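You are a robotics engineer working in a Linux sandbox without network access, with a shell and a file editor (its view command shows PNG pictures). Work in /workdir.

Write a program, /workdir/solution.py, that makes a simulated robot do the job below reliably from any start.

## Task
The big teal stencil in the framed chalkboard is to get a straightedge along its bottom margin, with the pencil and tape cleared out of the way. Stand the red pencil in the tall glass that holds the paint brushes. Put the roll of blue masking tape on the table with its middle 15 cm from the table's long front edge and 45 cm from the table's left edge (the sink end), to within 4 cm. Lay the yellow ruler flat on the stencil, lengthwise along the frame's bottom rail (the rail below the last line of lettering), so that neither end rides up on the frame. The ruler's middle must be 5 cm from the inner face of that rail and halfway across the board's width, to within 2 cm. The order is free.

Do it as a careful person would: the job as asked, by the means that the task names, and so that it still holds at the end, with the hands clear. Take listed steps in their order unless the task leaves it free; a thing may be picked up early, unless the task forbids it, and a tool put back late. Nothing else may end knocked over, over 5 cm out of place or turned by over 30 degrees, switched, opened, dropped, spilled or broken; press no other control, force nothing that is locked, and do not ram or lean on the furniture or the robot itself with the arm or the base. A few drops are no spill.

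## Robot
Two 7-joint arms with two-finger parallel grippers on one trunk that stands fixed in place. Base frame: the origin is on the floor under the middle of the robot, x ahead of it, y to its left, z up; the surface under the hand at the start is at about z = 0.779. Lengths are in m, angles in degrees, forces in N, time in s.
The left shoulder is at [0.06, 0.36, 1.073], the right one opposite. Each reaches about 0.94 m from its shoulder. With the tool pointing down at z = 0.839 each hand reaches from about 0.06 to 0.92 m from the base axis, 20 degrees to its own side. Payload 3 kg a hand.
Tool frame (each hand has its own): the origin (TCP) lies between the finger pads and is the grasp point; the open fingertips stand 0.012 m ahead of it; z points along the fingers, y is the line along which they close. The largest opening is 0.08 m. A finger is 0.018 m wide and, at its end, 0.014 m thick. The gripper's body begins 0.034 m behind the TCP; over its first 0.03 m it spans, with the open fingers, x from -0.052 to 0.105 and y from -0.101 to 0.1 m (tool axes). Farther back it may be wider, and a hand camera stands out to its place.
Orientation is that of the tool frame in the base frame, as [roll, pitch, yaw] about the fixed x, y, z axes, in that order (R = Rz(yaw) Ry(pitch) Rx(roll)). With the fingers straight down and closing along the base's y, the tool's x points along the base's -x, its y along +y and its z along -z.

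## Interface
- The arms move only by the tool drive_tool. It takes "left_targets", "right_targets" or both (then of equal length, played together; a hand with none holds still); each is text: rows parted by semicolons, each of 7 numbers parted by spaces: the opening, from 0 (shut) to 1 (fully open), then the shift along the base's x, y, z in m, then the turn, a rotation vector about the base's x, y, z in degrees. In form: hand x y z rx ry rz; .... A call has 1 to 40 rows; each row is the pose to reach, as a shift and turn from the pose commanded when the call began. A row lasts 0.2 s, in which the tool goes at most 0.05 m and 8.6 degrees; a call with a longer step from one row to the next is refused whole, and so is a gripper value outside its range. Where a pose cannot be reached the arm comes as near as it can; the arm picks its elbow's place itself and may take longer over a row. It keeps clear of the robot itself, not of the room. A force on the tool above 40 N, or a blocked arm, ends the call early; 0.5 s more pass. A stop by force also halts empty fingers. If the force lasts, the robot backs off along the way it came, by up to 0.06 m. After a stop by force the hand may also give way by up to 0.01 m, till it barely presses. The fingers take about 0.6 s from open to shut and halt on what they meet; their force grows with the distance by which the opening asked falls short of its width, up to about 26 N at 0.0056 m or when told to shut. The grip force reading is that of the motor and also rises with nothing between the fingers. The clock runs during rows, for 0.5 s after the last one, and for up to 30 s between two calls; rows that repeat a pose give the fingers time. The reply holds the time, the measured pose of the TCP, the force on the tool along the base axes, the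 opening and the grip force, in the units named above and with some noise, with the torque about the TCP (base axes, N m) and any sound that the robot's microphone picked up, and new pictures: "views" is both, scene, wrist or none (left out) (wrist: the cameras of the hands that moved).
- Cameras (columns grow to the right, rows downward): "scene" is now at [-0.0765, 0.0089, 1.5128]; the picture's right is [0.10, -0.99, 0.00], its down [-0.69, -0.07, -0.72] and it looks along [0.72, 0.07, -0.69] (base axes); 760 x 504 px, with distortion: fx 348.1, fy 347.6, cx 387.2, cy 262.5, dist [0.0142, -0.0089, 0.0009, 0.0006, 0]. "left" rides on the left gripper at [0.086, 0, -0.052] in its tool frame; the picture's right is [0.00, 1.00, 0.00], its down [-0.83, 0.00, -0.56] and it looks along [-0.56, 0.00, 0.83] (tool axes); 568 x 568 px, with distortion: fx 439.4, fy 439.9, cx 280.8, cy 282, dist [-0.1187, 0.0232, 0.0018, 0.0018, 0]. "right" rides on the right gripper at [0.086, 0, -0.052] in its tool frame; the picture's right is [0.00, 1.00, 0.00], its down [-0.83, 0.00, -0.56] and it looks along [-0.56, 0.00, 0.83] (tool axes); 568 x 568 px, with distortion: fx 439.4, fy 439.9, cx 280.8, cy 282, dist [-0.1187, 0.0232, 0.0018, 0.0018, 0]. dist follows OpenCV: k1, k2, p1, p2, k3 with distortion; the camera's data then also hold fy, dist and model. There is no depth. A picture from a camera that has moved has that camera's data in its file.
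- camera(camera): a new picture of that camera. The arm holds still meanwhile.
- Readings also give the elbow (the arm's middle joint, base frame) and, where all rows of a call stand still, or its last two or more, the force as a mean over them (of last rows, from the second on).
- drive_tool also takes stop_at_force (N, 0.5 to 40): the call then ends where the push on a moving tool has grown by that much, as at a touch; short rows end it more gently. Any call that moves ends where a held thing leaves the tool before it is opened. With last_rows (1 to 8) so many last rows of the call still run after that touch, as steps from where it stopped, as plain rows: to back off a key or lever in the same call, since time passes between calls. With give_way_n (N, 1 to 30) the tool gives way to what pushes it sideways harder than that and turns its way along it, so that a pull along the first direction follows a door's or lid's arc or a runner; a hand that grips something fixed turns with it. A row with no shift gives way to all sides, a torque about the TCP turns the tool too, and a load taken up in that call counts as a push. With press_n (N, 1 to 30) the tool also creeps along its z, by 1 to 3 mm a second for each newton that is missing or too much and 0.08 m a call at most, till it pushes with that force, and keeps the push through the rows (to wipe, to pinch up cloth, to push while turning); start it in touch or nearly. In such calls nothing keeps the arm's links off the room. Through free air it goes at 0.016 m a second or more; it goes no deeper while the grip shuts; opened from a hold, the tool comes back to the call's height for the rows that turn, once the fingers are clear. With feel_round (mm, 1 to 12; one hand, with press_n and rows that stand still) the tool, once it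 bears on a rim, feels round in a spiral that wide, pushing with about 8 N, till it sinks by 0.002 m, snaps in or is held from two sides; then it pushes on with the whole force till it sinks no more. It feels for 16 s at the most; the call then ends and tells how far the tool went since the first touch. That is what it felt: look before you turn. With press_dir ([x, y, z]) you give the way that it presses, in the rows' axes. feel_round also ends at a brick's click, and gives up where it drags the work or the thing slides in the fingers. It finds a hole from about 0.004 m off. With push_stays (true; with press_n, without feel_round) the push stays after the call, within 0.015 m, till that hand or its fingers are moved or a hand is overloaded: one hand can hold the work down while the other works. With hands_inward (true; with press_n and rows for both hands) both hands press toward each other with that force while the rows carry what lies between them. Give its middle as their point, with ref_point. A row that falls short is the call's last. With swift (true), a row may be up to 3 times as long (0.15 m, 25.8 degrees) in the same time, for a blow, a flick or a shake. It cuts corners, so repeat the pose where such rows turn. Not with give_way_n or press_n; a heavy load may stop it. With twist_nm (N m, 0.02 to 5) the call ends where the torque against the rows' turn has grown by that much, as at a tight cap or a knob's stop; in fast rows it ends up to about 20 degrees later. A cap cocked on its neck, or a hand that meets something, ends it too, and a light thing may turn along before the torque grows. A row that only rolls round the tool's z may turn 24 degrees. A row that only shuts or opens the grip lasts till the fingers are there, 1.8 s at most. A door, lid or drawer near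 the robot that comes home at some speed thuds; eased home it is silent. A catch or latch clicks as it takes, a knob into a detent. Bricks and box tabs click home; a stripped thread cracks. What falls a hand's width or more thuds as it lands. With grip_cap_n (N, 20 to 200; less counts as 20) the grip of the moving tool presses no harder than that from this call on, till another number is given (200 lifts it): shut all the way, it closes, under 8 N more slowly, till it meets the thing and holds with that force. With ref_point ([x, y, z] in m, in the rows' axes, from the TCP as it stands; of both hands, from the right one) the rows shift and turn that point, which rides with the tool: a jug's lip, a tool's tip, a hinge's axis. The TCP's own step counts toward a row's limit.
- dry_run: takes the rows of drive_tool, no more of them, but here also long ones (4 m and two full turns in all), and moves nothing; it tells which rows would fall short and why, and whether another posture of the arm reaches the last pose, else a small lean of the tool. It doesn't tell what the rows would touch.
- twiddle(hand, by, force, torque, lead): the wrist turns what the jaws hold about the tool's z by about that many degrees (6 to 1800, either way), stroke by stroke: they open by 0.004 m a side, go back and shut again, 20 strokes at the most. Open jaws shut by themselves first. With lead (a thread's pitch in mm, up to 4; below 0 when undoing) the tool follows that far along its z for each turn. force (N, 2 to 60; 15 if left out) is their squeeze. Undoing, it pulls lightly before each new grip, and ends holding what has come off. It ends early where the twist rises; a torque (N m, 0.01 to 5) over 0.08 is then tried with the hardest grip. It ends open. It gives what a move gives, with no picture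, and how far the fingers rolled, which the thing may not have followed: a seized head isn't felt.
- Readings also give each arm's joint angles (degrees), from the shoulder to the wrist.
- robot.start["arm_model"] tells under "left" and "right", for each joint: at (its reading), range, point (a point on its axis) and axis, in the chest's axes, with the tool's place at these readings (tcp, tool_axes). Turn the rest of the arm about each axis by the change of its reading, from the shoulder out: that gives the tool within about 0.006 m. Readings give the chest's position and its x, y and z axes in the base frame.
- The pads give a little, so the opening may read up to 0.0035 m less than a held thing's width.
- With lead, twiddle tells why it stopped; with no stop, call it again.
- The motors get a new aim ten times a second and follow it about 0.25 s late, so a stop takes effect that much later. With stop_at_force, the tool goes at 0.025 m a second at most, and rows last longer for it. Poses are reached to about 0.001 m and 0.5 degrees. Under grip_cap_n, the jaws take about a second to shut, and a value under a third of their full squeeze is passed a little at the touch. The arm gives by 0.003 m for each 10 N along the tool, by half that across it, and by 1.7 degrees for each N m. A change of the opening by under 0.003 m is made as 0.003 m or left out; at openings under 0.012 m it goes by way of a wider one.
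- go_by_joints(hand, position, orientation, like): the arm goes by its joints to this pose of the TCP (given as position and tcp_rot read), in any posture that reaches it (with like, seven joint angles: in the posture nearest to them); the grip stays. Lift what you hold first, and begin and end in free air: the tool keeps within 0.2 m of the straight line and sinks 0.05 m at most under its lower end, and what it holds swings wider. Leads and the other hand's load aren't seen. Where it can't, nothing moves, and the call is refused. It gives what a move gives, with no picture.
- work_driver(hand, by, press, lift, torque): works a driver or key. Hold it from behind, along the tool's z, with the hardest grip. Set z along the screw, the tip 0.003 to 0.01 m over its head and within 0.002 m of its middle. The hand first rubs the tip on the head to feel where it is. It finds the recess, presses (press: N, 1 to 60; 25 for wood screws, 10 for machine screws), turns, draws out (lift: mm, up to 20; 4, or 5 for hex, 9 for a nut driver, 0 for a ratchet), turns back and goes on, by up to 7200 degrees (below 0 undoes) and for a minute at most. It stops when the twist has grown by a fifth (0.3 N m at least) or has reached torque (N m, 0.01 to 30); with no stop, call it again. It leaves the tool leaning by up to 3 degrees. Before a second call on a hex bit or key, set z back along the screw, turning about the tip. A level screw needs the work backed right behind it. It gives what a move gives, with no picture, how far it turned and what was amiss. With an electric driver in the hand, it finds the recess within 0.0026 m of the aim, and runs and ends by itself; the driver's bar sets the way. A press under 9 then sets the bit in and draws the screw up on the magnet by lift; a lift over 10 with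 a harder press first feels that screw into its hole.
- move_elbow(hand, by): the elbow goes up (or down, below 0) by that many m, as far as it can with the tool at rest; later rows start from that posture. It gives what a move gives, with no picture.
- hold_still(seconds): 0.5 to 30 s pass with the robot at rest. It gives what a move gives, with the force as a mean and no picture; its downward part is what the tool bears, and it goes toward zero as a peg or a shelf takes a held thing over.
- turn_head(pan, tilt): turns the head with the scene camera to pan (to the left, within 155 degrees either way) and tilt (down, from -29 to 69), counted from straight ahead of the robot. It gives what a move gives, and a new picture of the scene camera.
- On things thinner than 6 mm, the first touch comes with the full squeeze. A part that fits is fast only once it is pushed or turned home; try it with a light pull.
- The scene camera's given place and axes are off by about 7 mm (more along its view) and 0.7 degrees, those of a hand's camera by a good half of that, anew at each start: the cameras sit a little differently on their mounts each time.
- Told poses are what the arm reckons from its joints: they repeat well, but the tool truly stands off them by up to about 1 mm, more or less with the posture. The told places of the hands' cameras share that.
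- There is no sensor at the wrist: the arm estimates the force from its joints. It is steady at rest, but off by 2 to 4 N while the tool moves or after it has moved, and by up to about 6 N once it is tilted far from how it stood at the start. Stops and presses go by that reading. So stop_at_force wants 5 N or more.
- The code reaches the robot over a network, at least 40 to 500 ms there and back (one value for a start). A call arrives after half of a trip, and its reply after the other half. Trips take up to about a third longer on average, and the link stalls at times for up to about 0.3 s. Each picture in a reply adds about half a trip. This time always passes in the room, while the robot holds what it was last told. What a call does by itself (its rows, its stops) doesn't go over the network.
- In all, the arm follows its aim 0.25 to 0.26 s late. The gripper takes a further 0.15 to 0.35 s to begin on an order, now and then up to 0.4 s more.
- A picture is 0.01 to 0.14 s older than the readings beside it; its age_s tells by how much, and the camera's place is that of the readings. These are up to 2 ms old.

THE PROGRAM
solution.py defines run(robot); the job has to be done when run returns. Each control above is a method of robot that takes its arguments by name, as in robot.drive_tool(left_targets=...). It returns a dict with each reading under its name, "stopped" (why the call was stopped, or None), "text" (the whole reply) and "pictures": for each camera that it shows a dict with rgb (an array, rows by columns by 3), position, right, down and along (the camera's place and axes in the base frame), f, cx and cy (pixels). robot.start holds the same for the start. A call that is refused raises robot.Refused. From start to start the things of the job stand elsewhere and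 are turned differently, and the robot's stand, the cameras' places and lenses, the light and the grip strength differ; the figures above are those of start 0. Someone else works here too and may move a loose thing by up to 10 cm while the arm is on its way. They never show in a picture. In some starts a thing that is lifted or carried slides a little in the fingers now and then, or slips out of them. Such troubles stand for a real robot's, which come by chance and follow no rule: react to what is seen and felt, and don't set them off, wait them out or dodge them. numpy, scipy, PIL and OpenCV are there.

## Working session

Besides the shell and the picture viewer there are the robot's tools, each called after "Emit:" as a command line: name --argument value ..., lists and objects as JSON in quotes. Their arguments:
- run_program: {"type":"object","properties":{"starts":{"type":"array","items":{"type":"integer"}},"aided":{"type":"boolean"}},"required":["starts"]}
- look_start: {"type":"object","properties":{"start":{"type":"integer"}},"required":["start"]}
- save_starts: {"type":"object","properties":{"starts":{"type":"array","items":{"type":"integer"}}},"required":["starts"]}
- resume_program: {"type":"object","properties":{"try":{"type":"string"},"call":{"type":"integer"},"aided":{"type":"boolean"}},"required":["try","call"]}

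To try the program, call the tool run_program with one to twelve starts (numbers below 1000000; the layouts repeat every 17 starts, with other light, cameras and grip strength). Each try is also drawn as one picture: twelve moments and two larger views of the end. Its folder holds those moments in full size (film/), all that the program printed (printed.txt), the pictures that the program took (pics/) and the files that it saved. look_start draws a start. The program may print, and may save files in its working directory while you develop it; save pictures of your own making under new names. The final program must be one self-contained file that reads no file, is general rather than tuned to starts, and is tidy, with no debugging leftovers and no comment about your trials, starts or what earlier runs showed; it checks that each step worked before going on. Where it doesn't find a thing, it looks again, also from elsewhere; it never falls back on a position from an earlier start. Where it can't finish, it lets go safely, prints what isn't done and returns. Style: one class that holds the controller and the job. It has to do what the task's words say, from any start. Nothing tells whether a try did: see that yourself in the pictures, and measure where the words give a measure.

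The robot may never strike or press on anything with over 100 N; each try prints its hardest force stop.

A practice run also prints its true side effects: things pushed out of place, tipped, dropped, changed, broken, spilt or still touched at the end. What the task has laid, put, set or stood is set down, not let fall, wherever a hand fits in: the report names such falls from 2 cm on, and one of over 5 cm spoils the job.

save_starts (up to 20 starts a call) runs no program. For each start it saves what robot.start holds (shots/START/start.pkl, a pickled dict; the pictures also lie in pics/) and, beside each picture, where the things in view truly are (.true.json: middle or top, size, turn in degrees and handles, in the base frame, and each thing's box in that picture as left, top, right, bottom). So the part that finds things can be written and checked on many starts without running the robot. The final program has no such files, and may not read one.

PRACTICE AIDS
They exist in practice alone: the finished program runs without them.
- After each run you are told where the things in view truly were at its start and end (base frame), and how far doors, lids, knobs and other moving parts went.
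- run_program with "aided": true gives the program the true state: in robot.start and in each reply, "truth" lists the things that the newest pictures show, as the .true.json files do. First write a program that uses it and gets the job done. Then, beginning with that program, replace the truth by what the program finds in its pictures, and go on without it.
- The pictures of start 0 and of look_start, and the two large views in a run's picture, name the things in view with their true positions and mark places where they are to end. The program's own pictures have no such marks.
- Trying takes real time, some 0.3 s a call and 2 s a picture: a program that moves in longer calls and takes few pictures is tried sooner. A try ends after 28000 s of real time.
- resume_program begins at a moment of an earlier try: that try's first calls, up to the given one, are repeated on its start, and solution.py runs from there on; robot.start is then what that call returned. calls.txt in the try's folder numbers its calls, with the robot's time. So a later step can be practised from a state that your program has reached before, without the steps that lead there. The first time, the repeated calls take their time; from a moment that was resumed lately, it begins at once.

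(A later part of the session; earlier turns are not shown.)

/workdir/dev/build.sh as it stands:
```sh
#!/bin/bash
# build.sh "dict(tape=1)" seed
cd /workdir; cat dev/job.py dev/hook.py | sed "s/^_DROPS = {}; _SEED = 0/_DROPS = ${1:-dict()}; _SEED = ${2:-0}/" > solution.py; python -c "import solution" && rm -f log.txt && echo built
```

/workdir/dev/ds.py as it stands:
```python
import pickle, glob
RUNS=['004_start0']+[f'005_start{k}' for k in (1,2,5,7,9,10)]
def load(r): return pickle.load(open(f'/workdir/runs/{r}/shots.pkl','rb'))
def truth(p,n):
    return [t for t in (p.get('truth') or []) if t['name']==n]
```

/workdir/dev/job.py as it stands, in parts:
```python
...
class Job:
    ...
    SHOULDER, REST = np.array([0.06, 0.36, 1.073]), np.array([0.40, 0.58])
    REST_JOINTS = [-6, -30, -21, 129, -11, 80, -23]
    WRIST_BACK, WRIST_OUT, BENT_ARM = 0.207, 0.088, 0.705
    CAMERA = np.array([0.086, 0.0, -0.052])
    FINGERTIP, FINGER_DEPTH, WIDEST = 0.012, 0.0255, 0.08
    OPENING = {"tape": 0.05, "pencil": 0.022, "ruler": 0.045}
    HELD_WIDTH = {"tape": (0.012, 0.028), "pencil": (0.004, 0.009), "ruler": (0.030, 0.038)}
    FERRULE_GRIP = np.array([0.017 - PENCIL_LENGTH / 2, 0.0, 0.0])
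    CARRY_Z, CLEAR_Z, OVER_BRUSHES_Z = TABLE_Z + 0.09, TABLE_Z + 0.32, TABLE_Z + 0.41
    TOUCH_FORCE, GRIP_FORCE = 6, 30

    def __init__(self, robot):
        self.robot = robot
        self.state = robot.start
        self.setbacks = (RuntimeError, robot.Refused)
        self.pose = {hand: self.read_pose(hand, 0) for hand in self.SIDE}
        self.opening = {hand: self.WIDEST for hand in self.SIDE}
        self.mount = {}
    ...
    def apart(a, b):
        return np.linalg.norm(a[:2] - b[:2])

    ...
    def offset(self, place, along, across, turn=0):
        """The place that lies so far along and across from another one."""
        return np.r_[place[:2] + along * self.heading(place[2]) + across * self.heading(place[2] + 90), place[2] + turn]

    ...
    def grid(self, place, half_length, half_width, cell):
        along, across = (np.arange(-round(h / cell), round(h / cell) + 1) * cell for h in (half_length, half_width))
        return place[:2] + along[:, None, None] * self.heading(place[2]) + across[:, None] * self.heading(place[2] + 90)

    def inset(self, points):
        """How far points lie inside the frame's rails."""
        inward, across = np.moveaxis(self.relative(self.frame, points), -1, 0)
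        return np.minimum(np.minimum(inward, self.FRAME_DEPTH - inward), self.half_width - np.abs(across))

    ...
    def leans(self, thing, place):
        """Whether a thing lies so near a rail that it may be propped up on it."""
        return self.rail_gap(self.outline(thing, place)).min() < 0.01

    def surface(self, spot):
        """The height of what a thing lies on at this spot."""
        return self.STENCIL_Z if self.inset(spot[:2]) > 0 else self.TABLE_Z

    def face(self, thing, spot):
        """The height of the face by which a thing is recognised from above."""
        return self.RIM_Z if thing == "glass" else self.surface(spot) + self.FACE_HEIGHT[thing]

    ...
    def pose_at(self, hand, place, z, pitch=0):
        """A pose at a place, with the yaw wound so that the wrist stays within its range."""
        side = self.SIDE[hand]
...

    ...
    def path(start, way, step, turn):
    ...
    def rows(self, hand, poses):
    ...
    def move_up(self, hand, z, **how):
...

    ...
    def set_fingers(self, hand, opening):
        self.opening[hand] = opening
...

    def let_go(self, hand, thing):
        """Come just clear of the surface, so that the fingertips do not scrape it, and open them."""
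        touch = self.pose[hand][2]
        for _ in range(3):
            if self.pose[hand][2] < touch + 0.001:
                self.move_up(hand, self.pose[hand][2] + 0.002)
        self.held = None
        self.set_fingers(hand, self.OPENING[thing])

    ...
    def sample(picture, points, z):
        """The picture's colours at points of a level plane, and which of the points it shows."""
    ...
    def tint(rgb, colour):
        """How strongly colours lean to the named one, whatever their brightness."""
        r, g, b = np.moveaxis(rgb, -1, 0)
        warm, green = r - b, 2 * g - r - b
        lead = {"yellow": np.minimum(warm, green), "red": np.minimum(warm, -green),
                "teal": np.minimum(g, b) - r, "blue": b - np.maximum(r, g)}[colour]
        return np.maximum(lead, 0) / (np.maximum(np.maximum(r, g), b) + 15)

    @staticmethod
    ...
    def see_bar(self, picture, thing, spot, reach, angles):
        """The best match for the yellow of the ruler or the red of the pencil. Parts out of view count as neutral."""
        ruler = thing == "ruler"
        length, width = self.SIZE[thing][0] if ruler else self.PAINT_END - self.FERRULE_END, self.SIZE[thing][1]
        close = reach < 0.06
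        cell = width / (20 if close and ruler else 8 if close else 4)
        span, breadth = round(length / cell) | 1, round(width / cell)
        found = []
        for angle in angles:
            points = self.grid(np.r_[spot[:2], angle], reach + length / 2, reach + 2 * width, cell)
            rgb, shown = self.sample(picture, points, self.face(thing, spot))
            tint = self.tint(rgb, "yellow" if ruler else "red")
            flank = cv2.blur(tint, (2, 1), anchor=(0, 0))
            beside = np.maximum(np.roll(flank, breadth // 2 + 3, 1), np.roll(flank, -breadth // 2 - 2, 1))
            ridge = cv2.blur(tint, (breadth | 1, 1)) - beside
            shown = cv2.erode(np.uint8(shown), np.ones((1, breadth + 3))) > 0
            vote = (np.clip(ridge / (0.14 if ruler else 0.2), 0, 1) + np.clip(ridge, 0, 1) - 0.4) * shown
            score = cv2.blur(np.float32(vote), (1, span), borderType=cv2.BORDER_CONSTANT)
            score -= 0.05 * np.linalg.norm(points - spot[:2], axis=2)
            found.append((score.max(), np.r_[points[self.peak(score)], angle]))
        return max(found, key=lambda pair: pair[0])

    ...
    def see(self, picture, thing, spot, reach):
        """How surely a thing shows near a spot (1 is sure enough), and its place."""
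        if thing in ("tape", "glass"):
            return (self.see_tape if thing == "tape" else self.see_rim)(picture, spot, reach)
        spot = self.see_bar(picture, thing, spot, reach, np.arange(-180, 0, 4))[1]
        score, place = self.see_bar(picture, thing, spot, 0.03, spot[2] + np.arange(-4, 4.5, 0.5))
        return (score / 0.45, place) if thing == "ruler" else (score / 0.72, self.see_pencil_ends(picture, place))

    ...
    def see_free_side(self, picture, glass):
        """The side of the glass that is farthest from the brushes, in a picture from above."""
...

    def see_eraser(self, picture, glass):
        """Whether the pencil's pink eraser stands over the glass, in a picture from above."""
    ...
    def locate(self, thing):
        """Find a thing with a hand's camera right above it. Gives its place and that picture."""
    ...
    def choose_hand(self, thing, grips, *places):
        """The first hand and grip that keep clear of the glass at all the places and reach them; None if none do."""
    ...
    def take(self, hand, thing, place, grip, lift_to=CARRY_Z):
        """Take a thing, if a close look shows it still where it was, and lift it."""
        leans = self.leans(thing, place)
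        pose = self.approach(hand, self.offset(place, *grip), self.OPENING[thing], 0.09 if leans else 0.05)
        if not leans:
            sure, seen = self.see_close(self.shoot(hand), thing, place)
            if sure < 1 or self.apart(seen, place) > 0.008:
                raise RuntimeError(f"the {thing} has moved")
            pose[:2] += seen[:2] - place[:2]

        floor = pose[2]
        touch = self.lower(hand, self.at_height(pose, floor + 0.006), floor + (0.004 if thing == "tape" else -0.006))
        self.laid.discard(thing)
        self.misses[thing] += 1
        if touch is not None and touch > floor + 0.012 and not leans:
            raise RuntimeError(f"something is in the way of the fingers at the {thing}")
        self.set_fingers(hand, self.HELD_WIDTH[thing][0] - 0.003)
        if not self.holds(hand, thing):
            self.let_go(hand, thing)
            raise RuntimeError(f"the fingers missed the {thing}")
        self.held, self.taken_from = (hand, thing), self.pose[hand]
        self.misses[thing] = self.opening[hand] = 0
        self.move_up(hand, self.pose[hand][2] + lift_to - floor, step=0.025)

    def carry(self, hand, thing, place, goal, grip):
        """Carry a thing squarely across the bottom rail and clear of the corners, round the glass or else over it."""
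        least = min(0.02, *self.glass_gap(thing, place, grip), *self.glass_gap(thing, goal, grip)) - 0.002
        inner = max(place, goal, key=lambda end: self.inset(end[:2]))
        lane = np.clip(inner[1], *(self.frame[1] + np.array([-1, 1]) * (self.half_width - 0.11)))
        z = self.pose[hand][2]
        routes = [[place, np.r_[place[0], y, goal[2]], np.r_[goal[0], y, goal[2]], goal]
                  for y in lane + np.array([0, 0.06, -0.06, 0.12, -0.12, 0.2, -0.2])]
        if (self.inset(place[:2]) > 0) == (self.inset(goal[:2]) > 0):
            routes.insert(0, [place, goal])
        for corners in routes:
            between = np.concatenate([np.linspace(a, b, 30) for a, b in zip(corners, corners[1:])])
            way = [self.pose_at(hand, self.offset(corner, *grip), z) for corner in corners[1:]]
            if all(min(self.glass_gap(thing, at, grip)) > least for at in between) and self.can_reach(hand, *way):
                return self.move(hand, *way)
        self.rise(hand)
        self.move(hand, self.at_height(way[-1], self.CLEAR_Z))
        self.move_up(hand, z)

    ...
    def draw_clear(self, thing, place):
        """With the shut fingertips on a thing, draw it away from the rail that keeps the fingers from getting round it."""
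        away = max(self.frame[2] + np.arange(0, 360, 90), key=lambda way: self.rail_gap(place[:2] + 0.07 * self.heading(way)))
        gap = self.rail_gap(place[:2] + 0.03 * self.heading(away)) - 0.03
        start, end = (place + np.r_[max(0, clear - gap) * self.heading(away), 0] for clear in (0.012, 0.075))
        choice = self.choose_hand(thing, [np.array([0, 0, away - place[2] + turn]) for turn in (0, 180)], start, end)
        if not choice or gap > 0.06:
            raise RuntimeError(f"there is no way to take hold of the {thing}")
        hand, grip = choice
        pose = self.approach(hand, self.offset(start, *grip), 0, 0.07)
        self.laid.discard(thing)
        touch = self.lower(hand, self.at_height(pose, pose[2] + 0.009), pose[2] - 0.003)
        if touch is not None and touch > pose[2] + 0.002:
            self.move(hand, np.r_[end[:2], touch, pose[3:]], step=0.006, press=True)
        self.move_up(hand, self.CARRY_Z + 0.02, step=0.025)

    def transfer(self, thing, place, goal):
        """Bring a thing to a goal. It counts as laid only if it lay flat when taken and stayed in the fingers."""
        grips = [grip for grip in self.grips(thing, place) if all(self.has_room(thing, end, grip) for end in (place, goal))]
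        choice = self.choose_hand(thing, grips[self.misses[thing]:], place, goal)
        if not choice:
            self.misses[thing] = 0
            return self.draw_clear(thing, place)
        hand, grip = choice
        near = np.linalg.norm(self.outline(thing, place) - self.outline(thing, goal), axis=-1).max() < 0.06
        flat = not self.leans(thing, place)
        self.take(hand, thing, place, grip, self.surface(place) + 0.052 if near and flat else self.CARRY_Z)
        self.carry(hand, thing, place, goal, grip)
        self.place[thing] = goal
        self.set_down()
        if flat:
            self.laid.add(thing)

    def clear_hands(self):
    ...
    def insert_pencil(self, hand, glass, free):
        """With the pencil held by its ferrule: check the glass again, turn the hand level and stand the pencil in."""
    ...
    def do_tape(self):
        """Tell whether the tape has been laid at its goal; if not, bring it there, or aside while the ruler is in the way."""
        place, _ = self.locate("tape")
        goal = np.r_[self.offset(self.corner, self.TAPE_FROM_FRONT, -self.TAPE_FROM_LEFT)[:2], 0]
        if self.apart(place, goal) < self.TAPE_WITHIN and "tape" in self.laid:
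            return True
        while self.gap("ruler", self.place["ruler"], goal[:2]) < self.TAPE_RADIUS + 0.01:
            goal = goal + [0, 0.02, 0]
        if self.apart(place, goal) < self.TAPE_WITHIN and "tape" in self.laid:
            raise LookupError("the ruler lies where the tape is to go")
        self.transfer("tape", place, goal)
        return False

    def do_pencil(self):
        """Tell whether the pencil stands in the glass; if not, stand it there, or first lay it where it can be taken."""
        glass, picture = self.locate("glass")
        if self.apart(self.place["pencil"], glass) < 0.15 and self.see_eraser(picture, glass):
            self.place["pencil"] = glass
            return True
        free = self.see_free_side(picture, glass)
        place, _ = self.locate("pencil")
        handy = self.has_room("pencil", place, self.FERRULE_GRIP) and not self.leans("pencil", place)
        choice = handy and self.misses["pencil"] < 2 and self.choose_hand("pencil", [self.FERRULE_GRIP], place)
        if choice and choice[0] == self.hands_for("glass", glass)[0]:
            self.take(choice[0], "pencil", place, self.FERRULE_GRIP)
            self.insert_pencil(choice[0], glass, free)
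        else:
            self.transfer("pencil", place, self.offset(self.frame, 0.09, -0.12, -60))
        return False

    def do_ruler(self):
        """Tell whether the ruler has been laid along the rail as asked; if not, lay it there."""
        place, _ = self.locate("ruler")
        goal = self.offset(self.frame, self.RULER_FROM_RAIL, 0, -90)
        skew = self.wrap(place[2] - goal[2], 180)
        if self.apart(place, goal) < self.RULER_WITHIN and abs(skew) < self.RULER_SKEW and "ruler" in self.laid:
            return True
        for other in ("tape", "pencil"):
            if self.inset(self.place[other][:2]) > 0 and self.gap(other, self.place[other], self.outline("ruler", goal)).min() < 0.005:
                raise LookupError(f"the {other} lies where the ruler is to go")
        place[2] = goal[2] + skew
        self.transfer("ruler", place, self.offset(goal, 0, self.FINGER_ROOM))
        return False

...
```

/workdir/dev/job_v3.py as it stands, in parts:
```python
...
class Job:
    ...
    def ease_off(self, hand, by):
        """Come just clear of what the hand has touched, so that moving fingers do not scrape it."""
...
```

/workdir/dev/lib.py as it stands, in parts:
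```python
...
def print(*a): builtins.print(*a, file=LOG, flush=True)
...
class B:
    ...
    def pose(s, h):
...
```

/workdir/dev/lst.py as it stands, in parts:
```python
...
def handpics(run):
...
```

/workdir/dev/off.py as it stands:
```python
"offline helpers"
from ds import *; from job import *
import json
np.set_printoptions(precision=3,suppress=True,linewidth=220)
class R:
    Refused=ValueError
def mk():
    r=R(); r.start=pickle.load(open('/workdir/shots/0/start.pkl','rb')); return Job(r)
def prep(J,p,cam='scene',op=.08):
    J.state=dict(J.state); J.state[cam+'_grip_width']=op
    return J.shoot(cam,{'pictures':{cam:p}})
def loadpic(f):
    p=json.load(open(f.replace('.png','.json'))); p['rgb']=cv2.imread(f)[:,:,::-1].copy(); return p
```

View /workdir/start0/pics/000_scene.png

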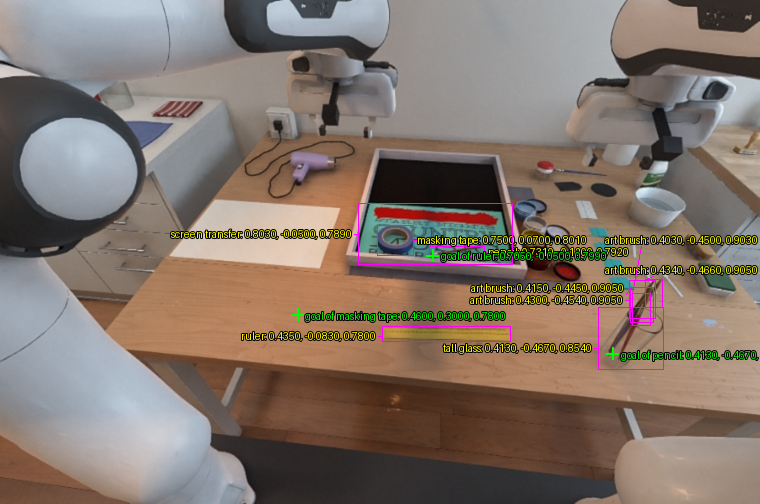

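```bash
cd /workdir/dev; cat > t_pen.py <<'EOF'
from off import *; from lst import *
import re,glob,os
J=mk(); rows=[]
for d in sorted(glob.glob('/workdir/runs/0[01][0-9]_*')):
    run=os.path.basename(d)
    if not os.path.exists(d+'/end.pkl') or int(run[:3])<9: continue
    J.mount=pickle.load(open(d+'/end.pkl','rb'))['mount']; E=pickle.load(open(d+'/end.pkl','rb')); J.frame,J.half_width=E['frame'],E['half']
    if J.frame is None: continue
    P=handpics(run); n=0
    for l in open(d+'/log.txt'):
        m=re.match(r'#\d+ picture (\d+) (\w+)',l)
        if m: n,cam=int(m[1]),m[2]
        m=re.match(r'>> see pencil reach 0.25 sure ([\d.]+) \[(.*?)\] err \[(.*?)\]',l)
        if m and 0<n<=len(P) and cam in P[n-1]:
            pl=np.array(m[2].split(),float); e=np.hypot(*map(float,m[3].split()))
            pic=prep(J,loadpic(P[n-1]),cam)
            score,_=J.see_bar(pic,'pencil',pl,0.03,[pl[2]])
            mid=J.offset(pl,0.0055,0)
            rgb,shown=J.sample(pic,J.grid(mid,0.065,0.002,0.001),J.face('pencil',pl))
            red=(J.tint(rgb,'red')*shown).mean(1)
            rows.append((e<25,score,*np.percentile(red,[25,50,75,88]),run,n,P[n-1],pl))
pickle.dump(rows,open('pen.pkl','wb'))
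T=[r for r in rows if r[0]]; F=[r for r in rows if not r[0]]
print(len(T),len(F))
for r in sorted(T,key=lambda r:r[1])[:10]: print('T',np.array(r[1:6]),r[6:8])
for r in sorted(T,key=lambda r:r[4])[:6]: print('T75',np.array(r[1:6]),r[6:8])
for r in sorted(F,key=lambda r:-r[1])[:30]: print('F',np.array(r[1:6]),r[6:8],r[9])
EOF
python t_pen.py
```

```text
221 142
T [0.301 0.    0.    0.443 0.518] ('015_start13', 60)
T [0.314 0.    0.    0.467 0.515] ('015_start13', 26)
T [0.558 0.    0.41  0.501 0.516] ('015_start13', 63)
T [0.575 0.    0.437 0.502 0.521] ('015_start13', 29)
T [0.642 0.117 0.434 0.486 0.505] ('015_start13', 23)
T [0.647 0.121 0.435 0.477 0.508] ('015_start13', 31)
T [0.652 0.102 0.425 0.473 0.498] ('015_start13', 59)
T [0.653 0.082 0.409 0.463 0.49 ] ('015_start13', 28)
T [0.656 0.093 0.422 0.466 0.492] ('015_start13', 65)
T [0.657 0.146 0.434 0.484 0.506] ('015_start13', 62)
T75 [0.301 0.    0.    0.443 0.518] ('015_start13', 60)
T75 [0.653 0.082 0.409 0.463 0.49 ] ('015_start13', 28)
T75 [0.656 0.093 0.422 0.466 0.492] ('015_start13', 65)
T75 [0.314 0.    0.    0.467 0.515] ('015_start13', 26)
T75 [0.659 0.09  0.419 0.471 0.492] ('015_start13', 57)
T75 [0.652 0.102 0.425 0.473 0.498] ('015_start13', 59)
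F [0.628 0.256 0.275 0.292 0.31 ] ('011_start4', 105) [ 0.693 -0.336  0.   ]
F [0.626 0.26  0.28  0.305 0.322] ('011_start4', 66) [   0.745   -0.336 -180.   ]
F [0.623 0.261 0.285 0.304 0.311] ('011_start4', 149) [   0.736   -0.336 -180.   ]
F [0.618 0.262 0.287 0.314 0.334] ('011_start4', 114) [   0.681   -0.336 -180.5  ]
F [0.618 0.255 0.277 0.3   0.319] ('011_start4', 104) [   0.733   -0.336 -180.   ]
F [0.617 0.294 0.316 0.336 0.35 ] ('011_start4', 150) [   0.681   -0.335 -179.5  ]
F [0.616 0.271 0.286 0.305 0.313] ('011_start4', 50) [   0.735   -0.336 -180.   ]
F [0.611 0.274 0.292 0.313 0.326] ('011_start4', 157) [   0.682   -0.336 -180.   ]
F [0.606 0.277 0.294 0.318 0.333] ('011_start4', 112) [   0.681   -0.336 -180.   ]
F [0.601 0.264 0.282 0.298 0.316] ('011_start4', 68) [   0.68    -0.336 -180.   ]
F [0.6   0.265 0.279 0.297 0.311] ('011_start4', 38) [   0.725   -0.336 -180.   ]
F [0.594 0.263 0.281 0.296 0.312] ('011_start4', 106) [   0.68    -0.336 -180.   ]
F [0.592 0.253 0.278 0.298 0.32 ] ('011_start4', 108) [   0.681   -0.336 -180.   ]
F [0.592 0.265 0.28  0.301 0.317] ('011_start4', 72) [   0.68    -0.336 -180.   ]
F [0.591 0.281 0.304 0.32  0.335] ('011_start4', 159) [   0.681   -0.335 -179.5  ]
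F [0.59  0.265 0.284 0.303 0.32 ] ('011_start4', 70) [   0.682   -0.336 -180.   ]
F [0.589 0.267 0.289 0.308 0.323] ('011_start4', 163) [   0.682   -0.336 -180.   ]
F [0.583 0.234 0.261 0.303 0.339] ('011_start4', 118) [   0.682   -0.336 -180.5  ]
F [0.58  0.244 0.26  0.279 0.293] ('011_start4', 151) [   0.681   -0.337 -180.   ]
F [0.579 0.253 0.268 0.295 0.315] ('011_start4', 122) [   0.681   -0.336 -180.   ]
F [0.575 0.255 0.278 0.3   0.313] ('011_start4', 110) [   0.681   -0.336 -180.   ]
F [0.575 0.277 0.3   0.327 0.342] ('011_start4', 120) [   0.681   -0.335 -179.5  ]
F [0.57  0.253 0.272 0.297 0.306] ('011_start4', 55) [   0.73    -0.336 -180.   ]
F [0.569 0.244 0.267 0.29  0.301] ('011_start4', 153) [   0.682   -0.336 -180.   ]
F [0.569 0.254 0.269 0.285 0.297] ('011_start4', 67) [ 0.693 -0.336  0.   ]
F [0.568 0.257 0.278 0.298 0.316] ('011_start4', 155) [   0.681   -0.336 -180.   ]
F [0.557 0.247 0.269 0.285 0.3  ] ('011_start4', 148) [   0.826   -0.336 -180.5  ]
F [0.553 0.257 0.275 0.289 0.303] ('011_start4', 33) [   0.724   -0.336 -180.   ]
F [0.552 0.249 0.269 0.293 0.31 ] ('011_start4', 65) [   0.825   -0.336 -180.5  ]
F [0.55  0.254 0.273 0.298 0.311] ('011_start4', 161) [   0.68    -0.336 -180.   ]
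```

```bash
cd /workdir/dev; cat > t_pen2.py <<'EOF'
from off import *
J=mk(); rows=pickle.load(open('pen.pkl','rb')); out=[]; res=[]
for r in rows:
    if r[1]<0.4 and not r[0]: continue
    run=r[6]; E=pickle.load(open(f'/workdir/runs/{run}/end.pkl','rb')); J.mount=E['mount']; J.frame,J.half_width=E['frame'],E['half']
    cam='left' if 'left' in r[8] else 'right'; pic=prep(J,loadpic(r[8]),cam); pl=r[9]
    rgb,shown=J.sample(pic,J.grid(J.offset(pl,0.0055,0),0.065,0.002,0.001),J.face('pencil',pl))
    red=(J.tint(rgb,'red')*shown).mean(1); c=rgb.mean(1)[red>=np.percentile(red,75)].mean(0)
    big=J.sample(pic,J.grid(pl,0.13,0.02,0.0005),J.face('pencil',pl))[0].transpose(1,0,2)
    res.append((r[0],r[1],r[5],c,run,r[7],big,J.inset(pl[:2])))
T=[r for r in res if r[0]]; F=[r for r in res if not r[0]]
seen=set()
for r in sorted(T,key=lambda r:r[2]):
    if r[4] in seen: continue
    seen.add(r[4]); print('T',r[4],r[5],np.array(r[1:3]),r[3].round(),round(float((r[3][1]-r[3][2])/(r[3][0]-r[3][2])),2))
seen=set(); FF=[]
for r in sorted(F,key=lambda r:-r[2]):
    k=(r[4],round(r[7],2))
    if k in seen: continue
    seen.add(k); FF.append(r); print('F',r[4],r[5],np.array(r[1:3]),r[3].round(),round(float((r[3][1]-r[3][2])/(r[3][0]-r[3][2])),2),round(r[7],3))
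A=[r[6] for r in sorted(T,key=lambda r:r[1])[:12:2]]; B=([r[6] for r in FF]+[r[6] for r in F])[:6]
cv2.imwrite('a.png',np.hstack([np.vstack(A),np.vstack(B)])[:,:,::-1].astype(np.uint8))
EOF
python t_pen2.py
```

```text
T 015_start13 28 [0.653 0.49 ] [161.  66.  56.] 0.09
T 015_start16 22 [0.73  0.501] [154.  64.  58.] 0.06
T 015_start15 31 [0.961 0.508] [168.  69.  63.] 0.05
T 012_start0 138 [0.981 0.511] [151.  56.  46.] 0.09
T 009_start1 131 [0.984 0.517] [170.  62.  50.] 0.1
T 010_start4 18 [0.977 0.518] [161.  61.  52.] 0.08
T 015_start0 18 [0.99  0.519] [157.  61.  55.] 0.06
T 015_start14 62 [0.993 0.521] [94. 33. 30.] 0.06
T 015_start9 21 [1.003 0.524] [167.  70.  68.] 0.02
T 015_start8 18 [0.991 0.525] [159.  62.  57.] 0.05
T 010_start14 18 [0.989 0.527] [138.  49.  41.] 0.08
T 015_start4 18 [0.976 0.528] [182.  69.  59.] 0.07
T 009_start0 18 [0.989 0.529] [144.  54.  48.] 0.06
T 010_start12 18 [0.98  0.529] [164.  62.  56.] 0.06
T 010_start11 24 [1.003 0.531] [170.  70.  70.] 0.0
T 011_start14 22 [0.988 0.531] [136.  48.  40.] 0.08
T 015_start2 18 [0.986 0.531] [188.  69.  58.] 0.08
T 015_start6 18 [0.991 0.532] [164.  62.  55.] 0.06
T 009_start7 17 [0.99  0.532] [170.  64.  57.] 0.06
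T 011_start12 22 [0.994 0.534] [158.  59.  53.] 0.06
T 011_start4 24 [0.981 0.534] [185.  69.  60.] 0.07
T 011_start6 23 [0.997 0.537] [152.  56.  49.] 0.06
T 015_start12 18 [0.992 0.537] [157.  58.  52.] 0.06
T 010_start9 27 [0.997 0.538] [166.  62.  55.] 0.06
T 010_start13 21 [0.981 0.538] [174.  64.  55.] 0.07
T 010_start6 18 [0.999 0.54 ] [166.  62.  55.] 0.06
T 010_start16 18 [0.996 0.542] [153.  56.  51.] 0.05
T 010_start3 18 [1.01  0.545] [160.  57.  51.] 0.06
T 015_start10 18 [1.001 0.545] [161.  56.  47.] 0.08
T 010_start15 30 [0.996 0.546] [171.  64.  59.] 0.04
T 011_start10 22 [1.003 0.547] [176.  63.  54.] 0.07
T 011_start2 25 [1.007 0.551] [190.  68.  60.] 0.07
T 009_start5 16 [1.007 0.555] [161.  61.  59.] 0.02
T 011_start0 21 [1.019 0.556] [163.  59.  54.] 0.04
T 011_start8 24 [1.007 0.556] [176.  67.  64.] 0.02
T 010_start8 17 [1.012 0.557] [158.  58.  55.] 0.03
T 010_start1 16 [1.033 0.577] [197.  66.  59.] 0.05
F 015_start13 78 [0.45  0.421] [101.  48.  43.] 0.08 -0.087
F 011_start4 150 [0.617 0.35 ] [21.  7.  5.] 0.09 0.003
```

View /workdir/dev/a.png

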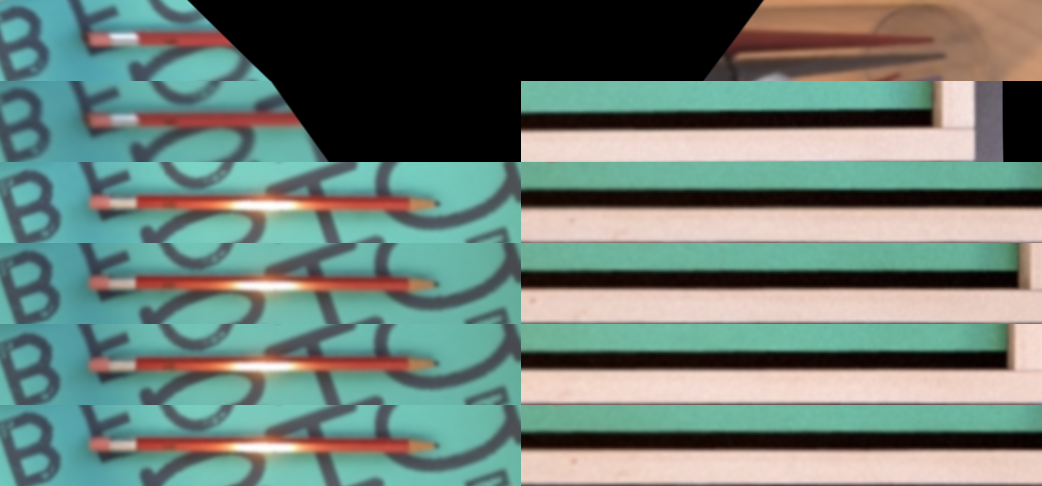

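```bash
cd /workdir/dev; cp job.py job_v4.py; python - <<'EOF'
s=open('job.py').read()
def rep(a,b):
    global s
    assert s.count(a)==1,(s.count(a),a); s=s.replace(a,b)
rep('''        """How strongly colours lean to the named one, whatever their brightness."""
''','''        """How strongly colours lean to the named one, whatever their brightness. A warm black is no red."""
''')
rep('''        return np.maximum(lead, 0) / (np.maximum(np.maximum(r, g), b) + 15)
''','''        return np.maximum(lead, 0) / (np.maximum(np.maximum(r, g), np.maximum(b, 90 * (colour == "red"))) + 15)
''')
rep('''Parts out of view count as neutral."""''','''Hidden or glaring parts don't count."""''')
rep('''            shown = cv2.erode(np.uint8(shown), np.ones((1, breadth + 3))) > 0
            vote = (np.clip(ridge / (0.14 if ruler else 0.2), 0, 1) + np.clip(ridge, 0, 1) - 0.4) * shown
''','''            vote = np.clip(ridge / (0.14 if ruler else 0.2), 0, 1) + np.clip(ridge, 0, 1) - 0.4
            vote[(rgb[..., 0] > 235) & (vote < 0)] = 0
            vote *= cv2.erode(np.uint8(shown), np.ones((1, breadth + 3)))
''')
rep('score / 0.72','score / 0.55')
open('job.py','w').write(s)
EOF
cat > t_pen3.py <<'EOF'
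from off import *
J=mk(); rows=pickle.load(open('pen.pkl','rb')); res=[]
for r in rows:
    run=r[6]; E=pickle.load(open(f'/workdir/runs/{run}/end.pkl','rb')); J.mount=E['mount']; J.frame,J.half_width=E['frame'],E['half']
    cam='left' if 'left' in r[8] else 'right'; pic=prep(J,loadpic(r[8]),cam); pl=r[9]
    s,p=J.see_bar(pic,'pencil',pl,0.03,[pl[2]]); res.append((r[0],round(float(s),2),round(float(r[1]),2),run,r[7]))
print(sorted([r for r in res if r[0]],key=lambda r:r[1])[:8]); print(sorted([r for r in res if not r[0]],key=lambda r:-r[1])[:12])
EOF
python t_pen3.py
```

```text
[(np.True_, 0.3, 0.3, '015_start13', 60), (np.True_, 0.31, 0.31, '015_start13', 26), (np.True_, 0.56, 0.56, '015_start13', 63), (np.True_, 0.58, 0.58, '015_start13', 29), (np.True_, 0.68, 0.64, '015_start13', 23), (np.True_, 0.69, 0.66, '015_start13', 25), (np.True_, 0.69, 0.65, '015_start13', 28), (np.True_, 0.69, 0.65, '015_start13', 31)]
[(np.False_, 0.45, 0.45, '015_start13', 78), (np.False_, 0.41, 0.41, '015_start13', 44), (np.False_, 0.33, 0.27, '015_start10', 36), (np.False_, 0.31, 0.24, '015_start10', 38), (np.False_, 0.26, 0.26, '015_start10', 79), (np.False_, 0.21, 0.49, '011_start4', 56), (np.False_, 0.21, 0.18, '015_start10', 42), (np.False_, 0.2, 0.48, '011_start4', 40), (np.False_, 0.2, 0.46, '011_start4', 60), (np.False_, 0.2, 0.37, '011_start4', 99), (np.False_, 0.2, 0.4, '011_start4', 144), (np.False_, 0.19, 0.48, '011_start4', 58)]
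```

```bash
cd /workdir/dev; python - <<'EOF'
s=open('job.py').read()
def rep(a,b):
    global s
    assert s.count(a)==1,(s.count(a),a); s=s.replace(a,b)
rep('''    def let_go(self, hand, thing):
        """Come just clear of the surface, so that the fingertips do not scrape it, and open them."""
        touch = self.pose[hand][2]
        for _ in range(3):
            if self.pose[hand][2] < touch + 0.001:
                self.move_up(hand, self.pose[hand][2] + 0.002)
        self.held = None
''','''    def ease_off(self, hand, z):
        """Creep up to a height, so that moving fingertips neither scrape the surface nor pinch up the stencil."""
        for _ in range(8):
            if self.pose[hand][2] < z:
                self.move_up(hand, max(z, self.pose[hand][2] + 0.0004))

    def let_go(self, hand, thing):
        self.ease_off(hand, self.pose[hand][2] + 0.0012)
        self.held = None
''')
rep('''        self.laid.discard(thing)
        self.misses[thing] += 1
        if touch is not None and touch > floor + 0.012 and not leans:
            raise RuntimeError(f"something is in the way of the fingers at the {thing}")
        self.set_fingers(hand, self.HELD_WIDTH[thing][0] - 0.003)
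''','''        self.laid.discard(thing)
        self.misses[thing] += 1
        if touch is not None and touch > floor + 0.012 and not leans:
            raise RuntimeError(f"something is in the way of the fingers at the {thing}")
        if thing != "ruler":
            self.ease_off(hand, max(self.pose[hand][2] + 0.0006, floor + 0.001))
        elif self.misses[thing] == 1:
            self.ease_off(hand, self.pose[hand][2] + 0.0004)
        self.set_fingers(hand, self.HELD_WIDTH[thing][0] - 0.003)
''')
rep('''    CARRY_Z, CLEAR_Z, OVER_BRUSHES_Z = TABLE_Z + 0.09, TABLE_Z + 0.32, TABLE_Z + 0.41
''','''    SKIM_Z, CARRY_Z, CLEAR_Z, OVER_BRUSHES_Z = TABLE_Z + np.array([0.069, 0.09, 0.32, 0.41])
''')
rep('''        flat = not self.leans(thing, place)
        self.take(hand, thing, place, grip, self.surface(place) + 0.052 if near and flat else self.CARRY_Z)
''','''        flat = not self.leans(thing, place)
        level = flat and thing == "ruler" and abs(grip[0]) < 0.05
        height = self.surface(place) + 0.045 if flat and near else self.SKIM_Z if level else self.CARRY_Z
        self.take(hand, thing, place, grip, height)
''')
rep('''            way = [self.pose_at(hand, self.offset(corner, *grip), z) for corner in corners[1:]]
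''','''            way = [self.pose_at(hand, self.offset(corner, *grip), z) for corner in corners[1:]]
            if thing == "tape" and self.inset(between[-30:, :2]).max() < -0.12:
                way[-1][2] = min(z, self.TABLE_Z + 0.045)
''')
rep('''        choice = self.choose_hand(thing, [np.array([0, 0, away - place[2] + turn]) for turn in (0, 180)], start, end)
''','''        shifts = (0,) if thing == "tape" else (0, -0.03, 0.03, -0.06, 0.06)
        grips = [np.array([shift, 0, away - place[2] + turn]) for shift in shifts for turn in (0, 180)]
        choice = self.choose_hand(thing, grips, start, end)
''')
rep('''np.r_[end[:2], touch, pose[3:]]''','''np.r_[self.offset(end, *grip)[:2], touch, pose[3:]]''')
rep('''        if self.apart(self.place["pencil"], glass) < 0.15 and self.see_eraser(picture, glass):
            self.place["pencil"] = glass
            return True
        free = self.see_free_side(picture, glass)
        place, _ = self.locate("pencil")
''','''        shows = self.see_eraser(picture, glass)
        if shows and "pencil" in self.laid:
            return True
        try:
            place, _ = self.locate("pencil")
        except LookupError:
            if not shows or self.apart(self.place["pencil"], glass) > 0.15:
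                raise
            self.laid.add("pencil")
            return True
        free = self.see_free_side(picture, glass)
''')
rep('''            self.insert_pencil(choice[0], glass, free)
''','''            self.insert_pencil(choice[0], glass, free)
            self.laid.add("pencil")
''')
rep('''        if flat:
            self.laid.add(thing)
''','''        return flat
''')
rep('''        self.transfer("tape", place, goal)
''','''        if self.transfer("tape", place, goal):
            self.laid.add("tape")
''')
rep('''        self.transfer("ruler", place, self.offset(goal, 0, self.FINGER_ROOM))
''','''        if self.transfer("ruler", place, self.offset(goal, 0, self.FINGER_ROOM)):
            self.laid.add("ruler")
''')
rep('''        """Bring a thing to a goal. It counts as laid only if it lay flat when taken and stayed in the fingers."""''','''        """Bring a thing to a goal. Tells whether it is well laid there: it lay flat when taken and never slipped."""''')
rep('''            self.misses[thing] = 0
            return self.draw_clear(thing, place)
''','''            self.misses[thing] = 0
            self.draw_clear(thing, place)
            return False
''')
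open('job.py','w').write(s)
EOF
./build.sh; cat /workdir/runs/015_start8/printed.txt | tail -5
```

```text
built
```

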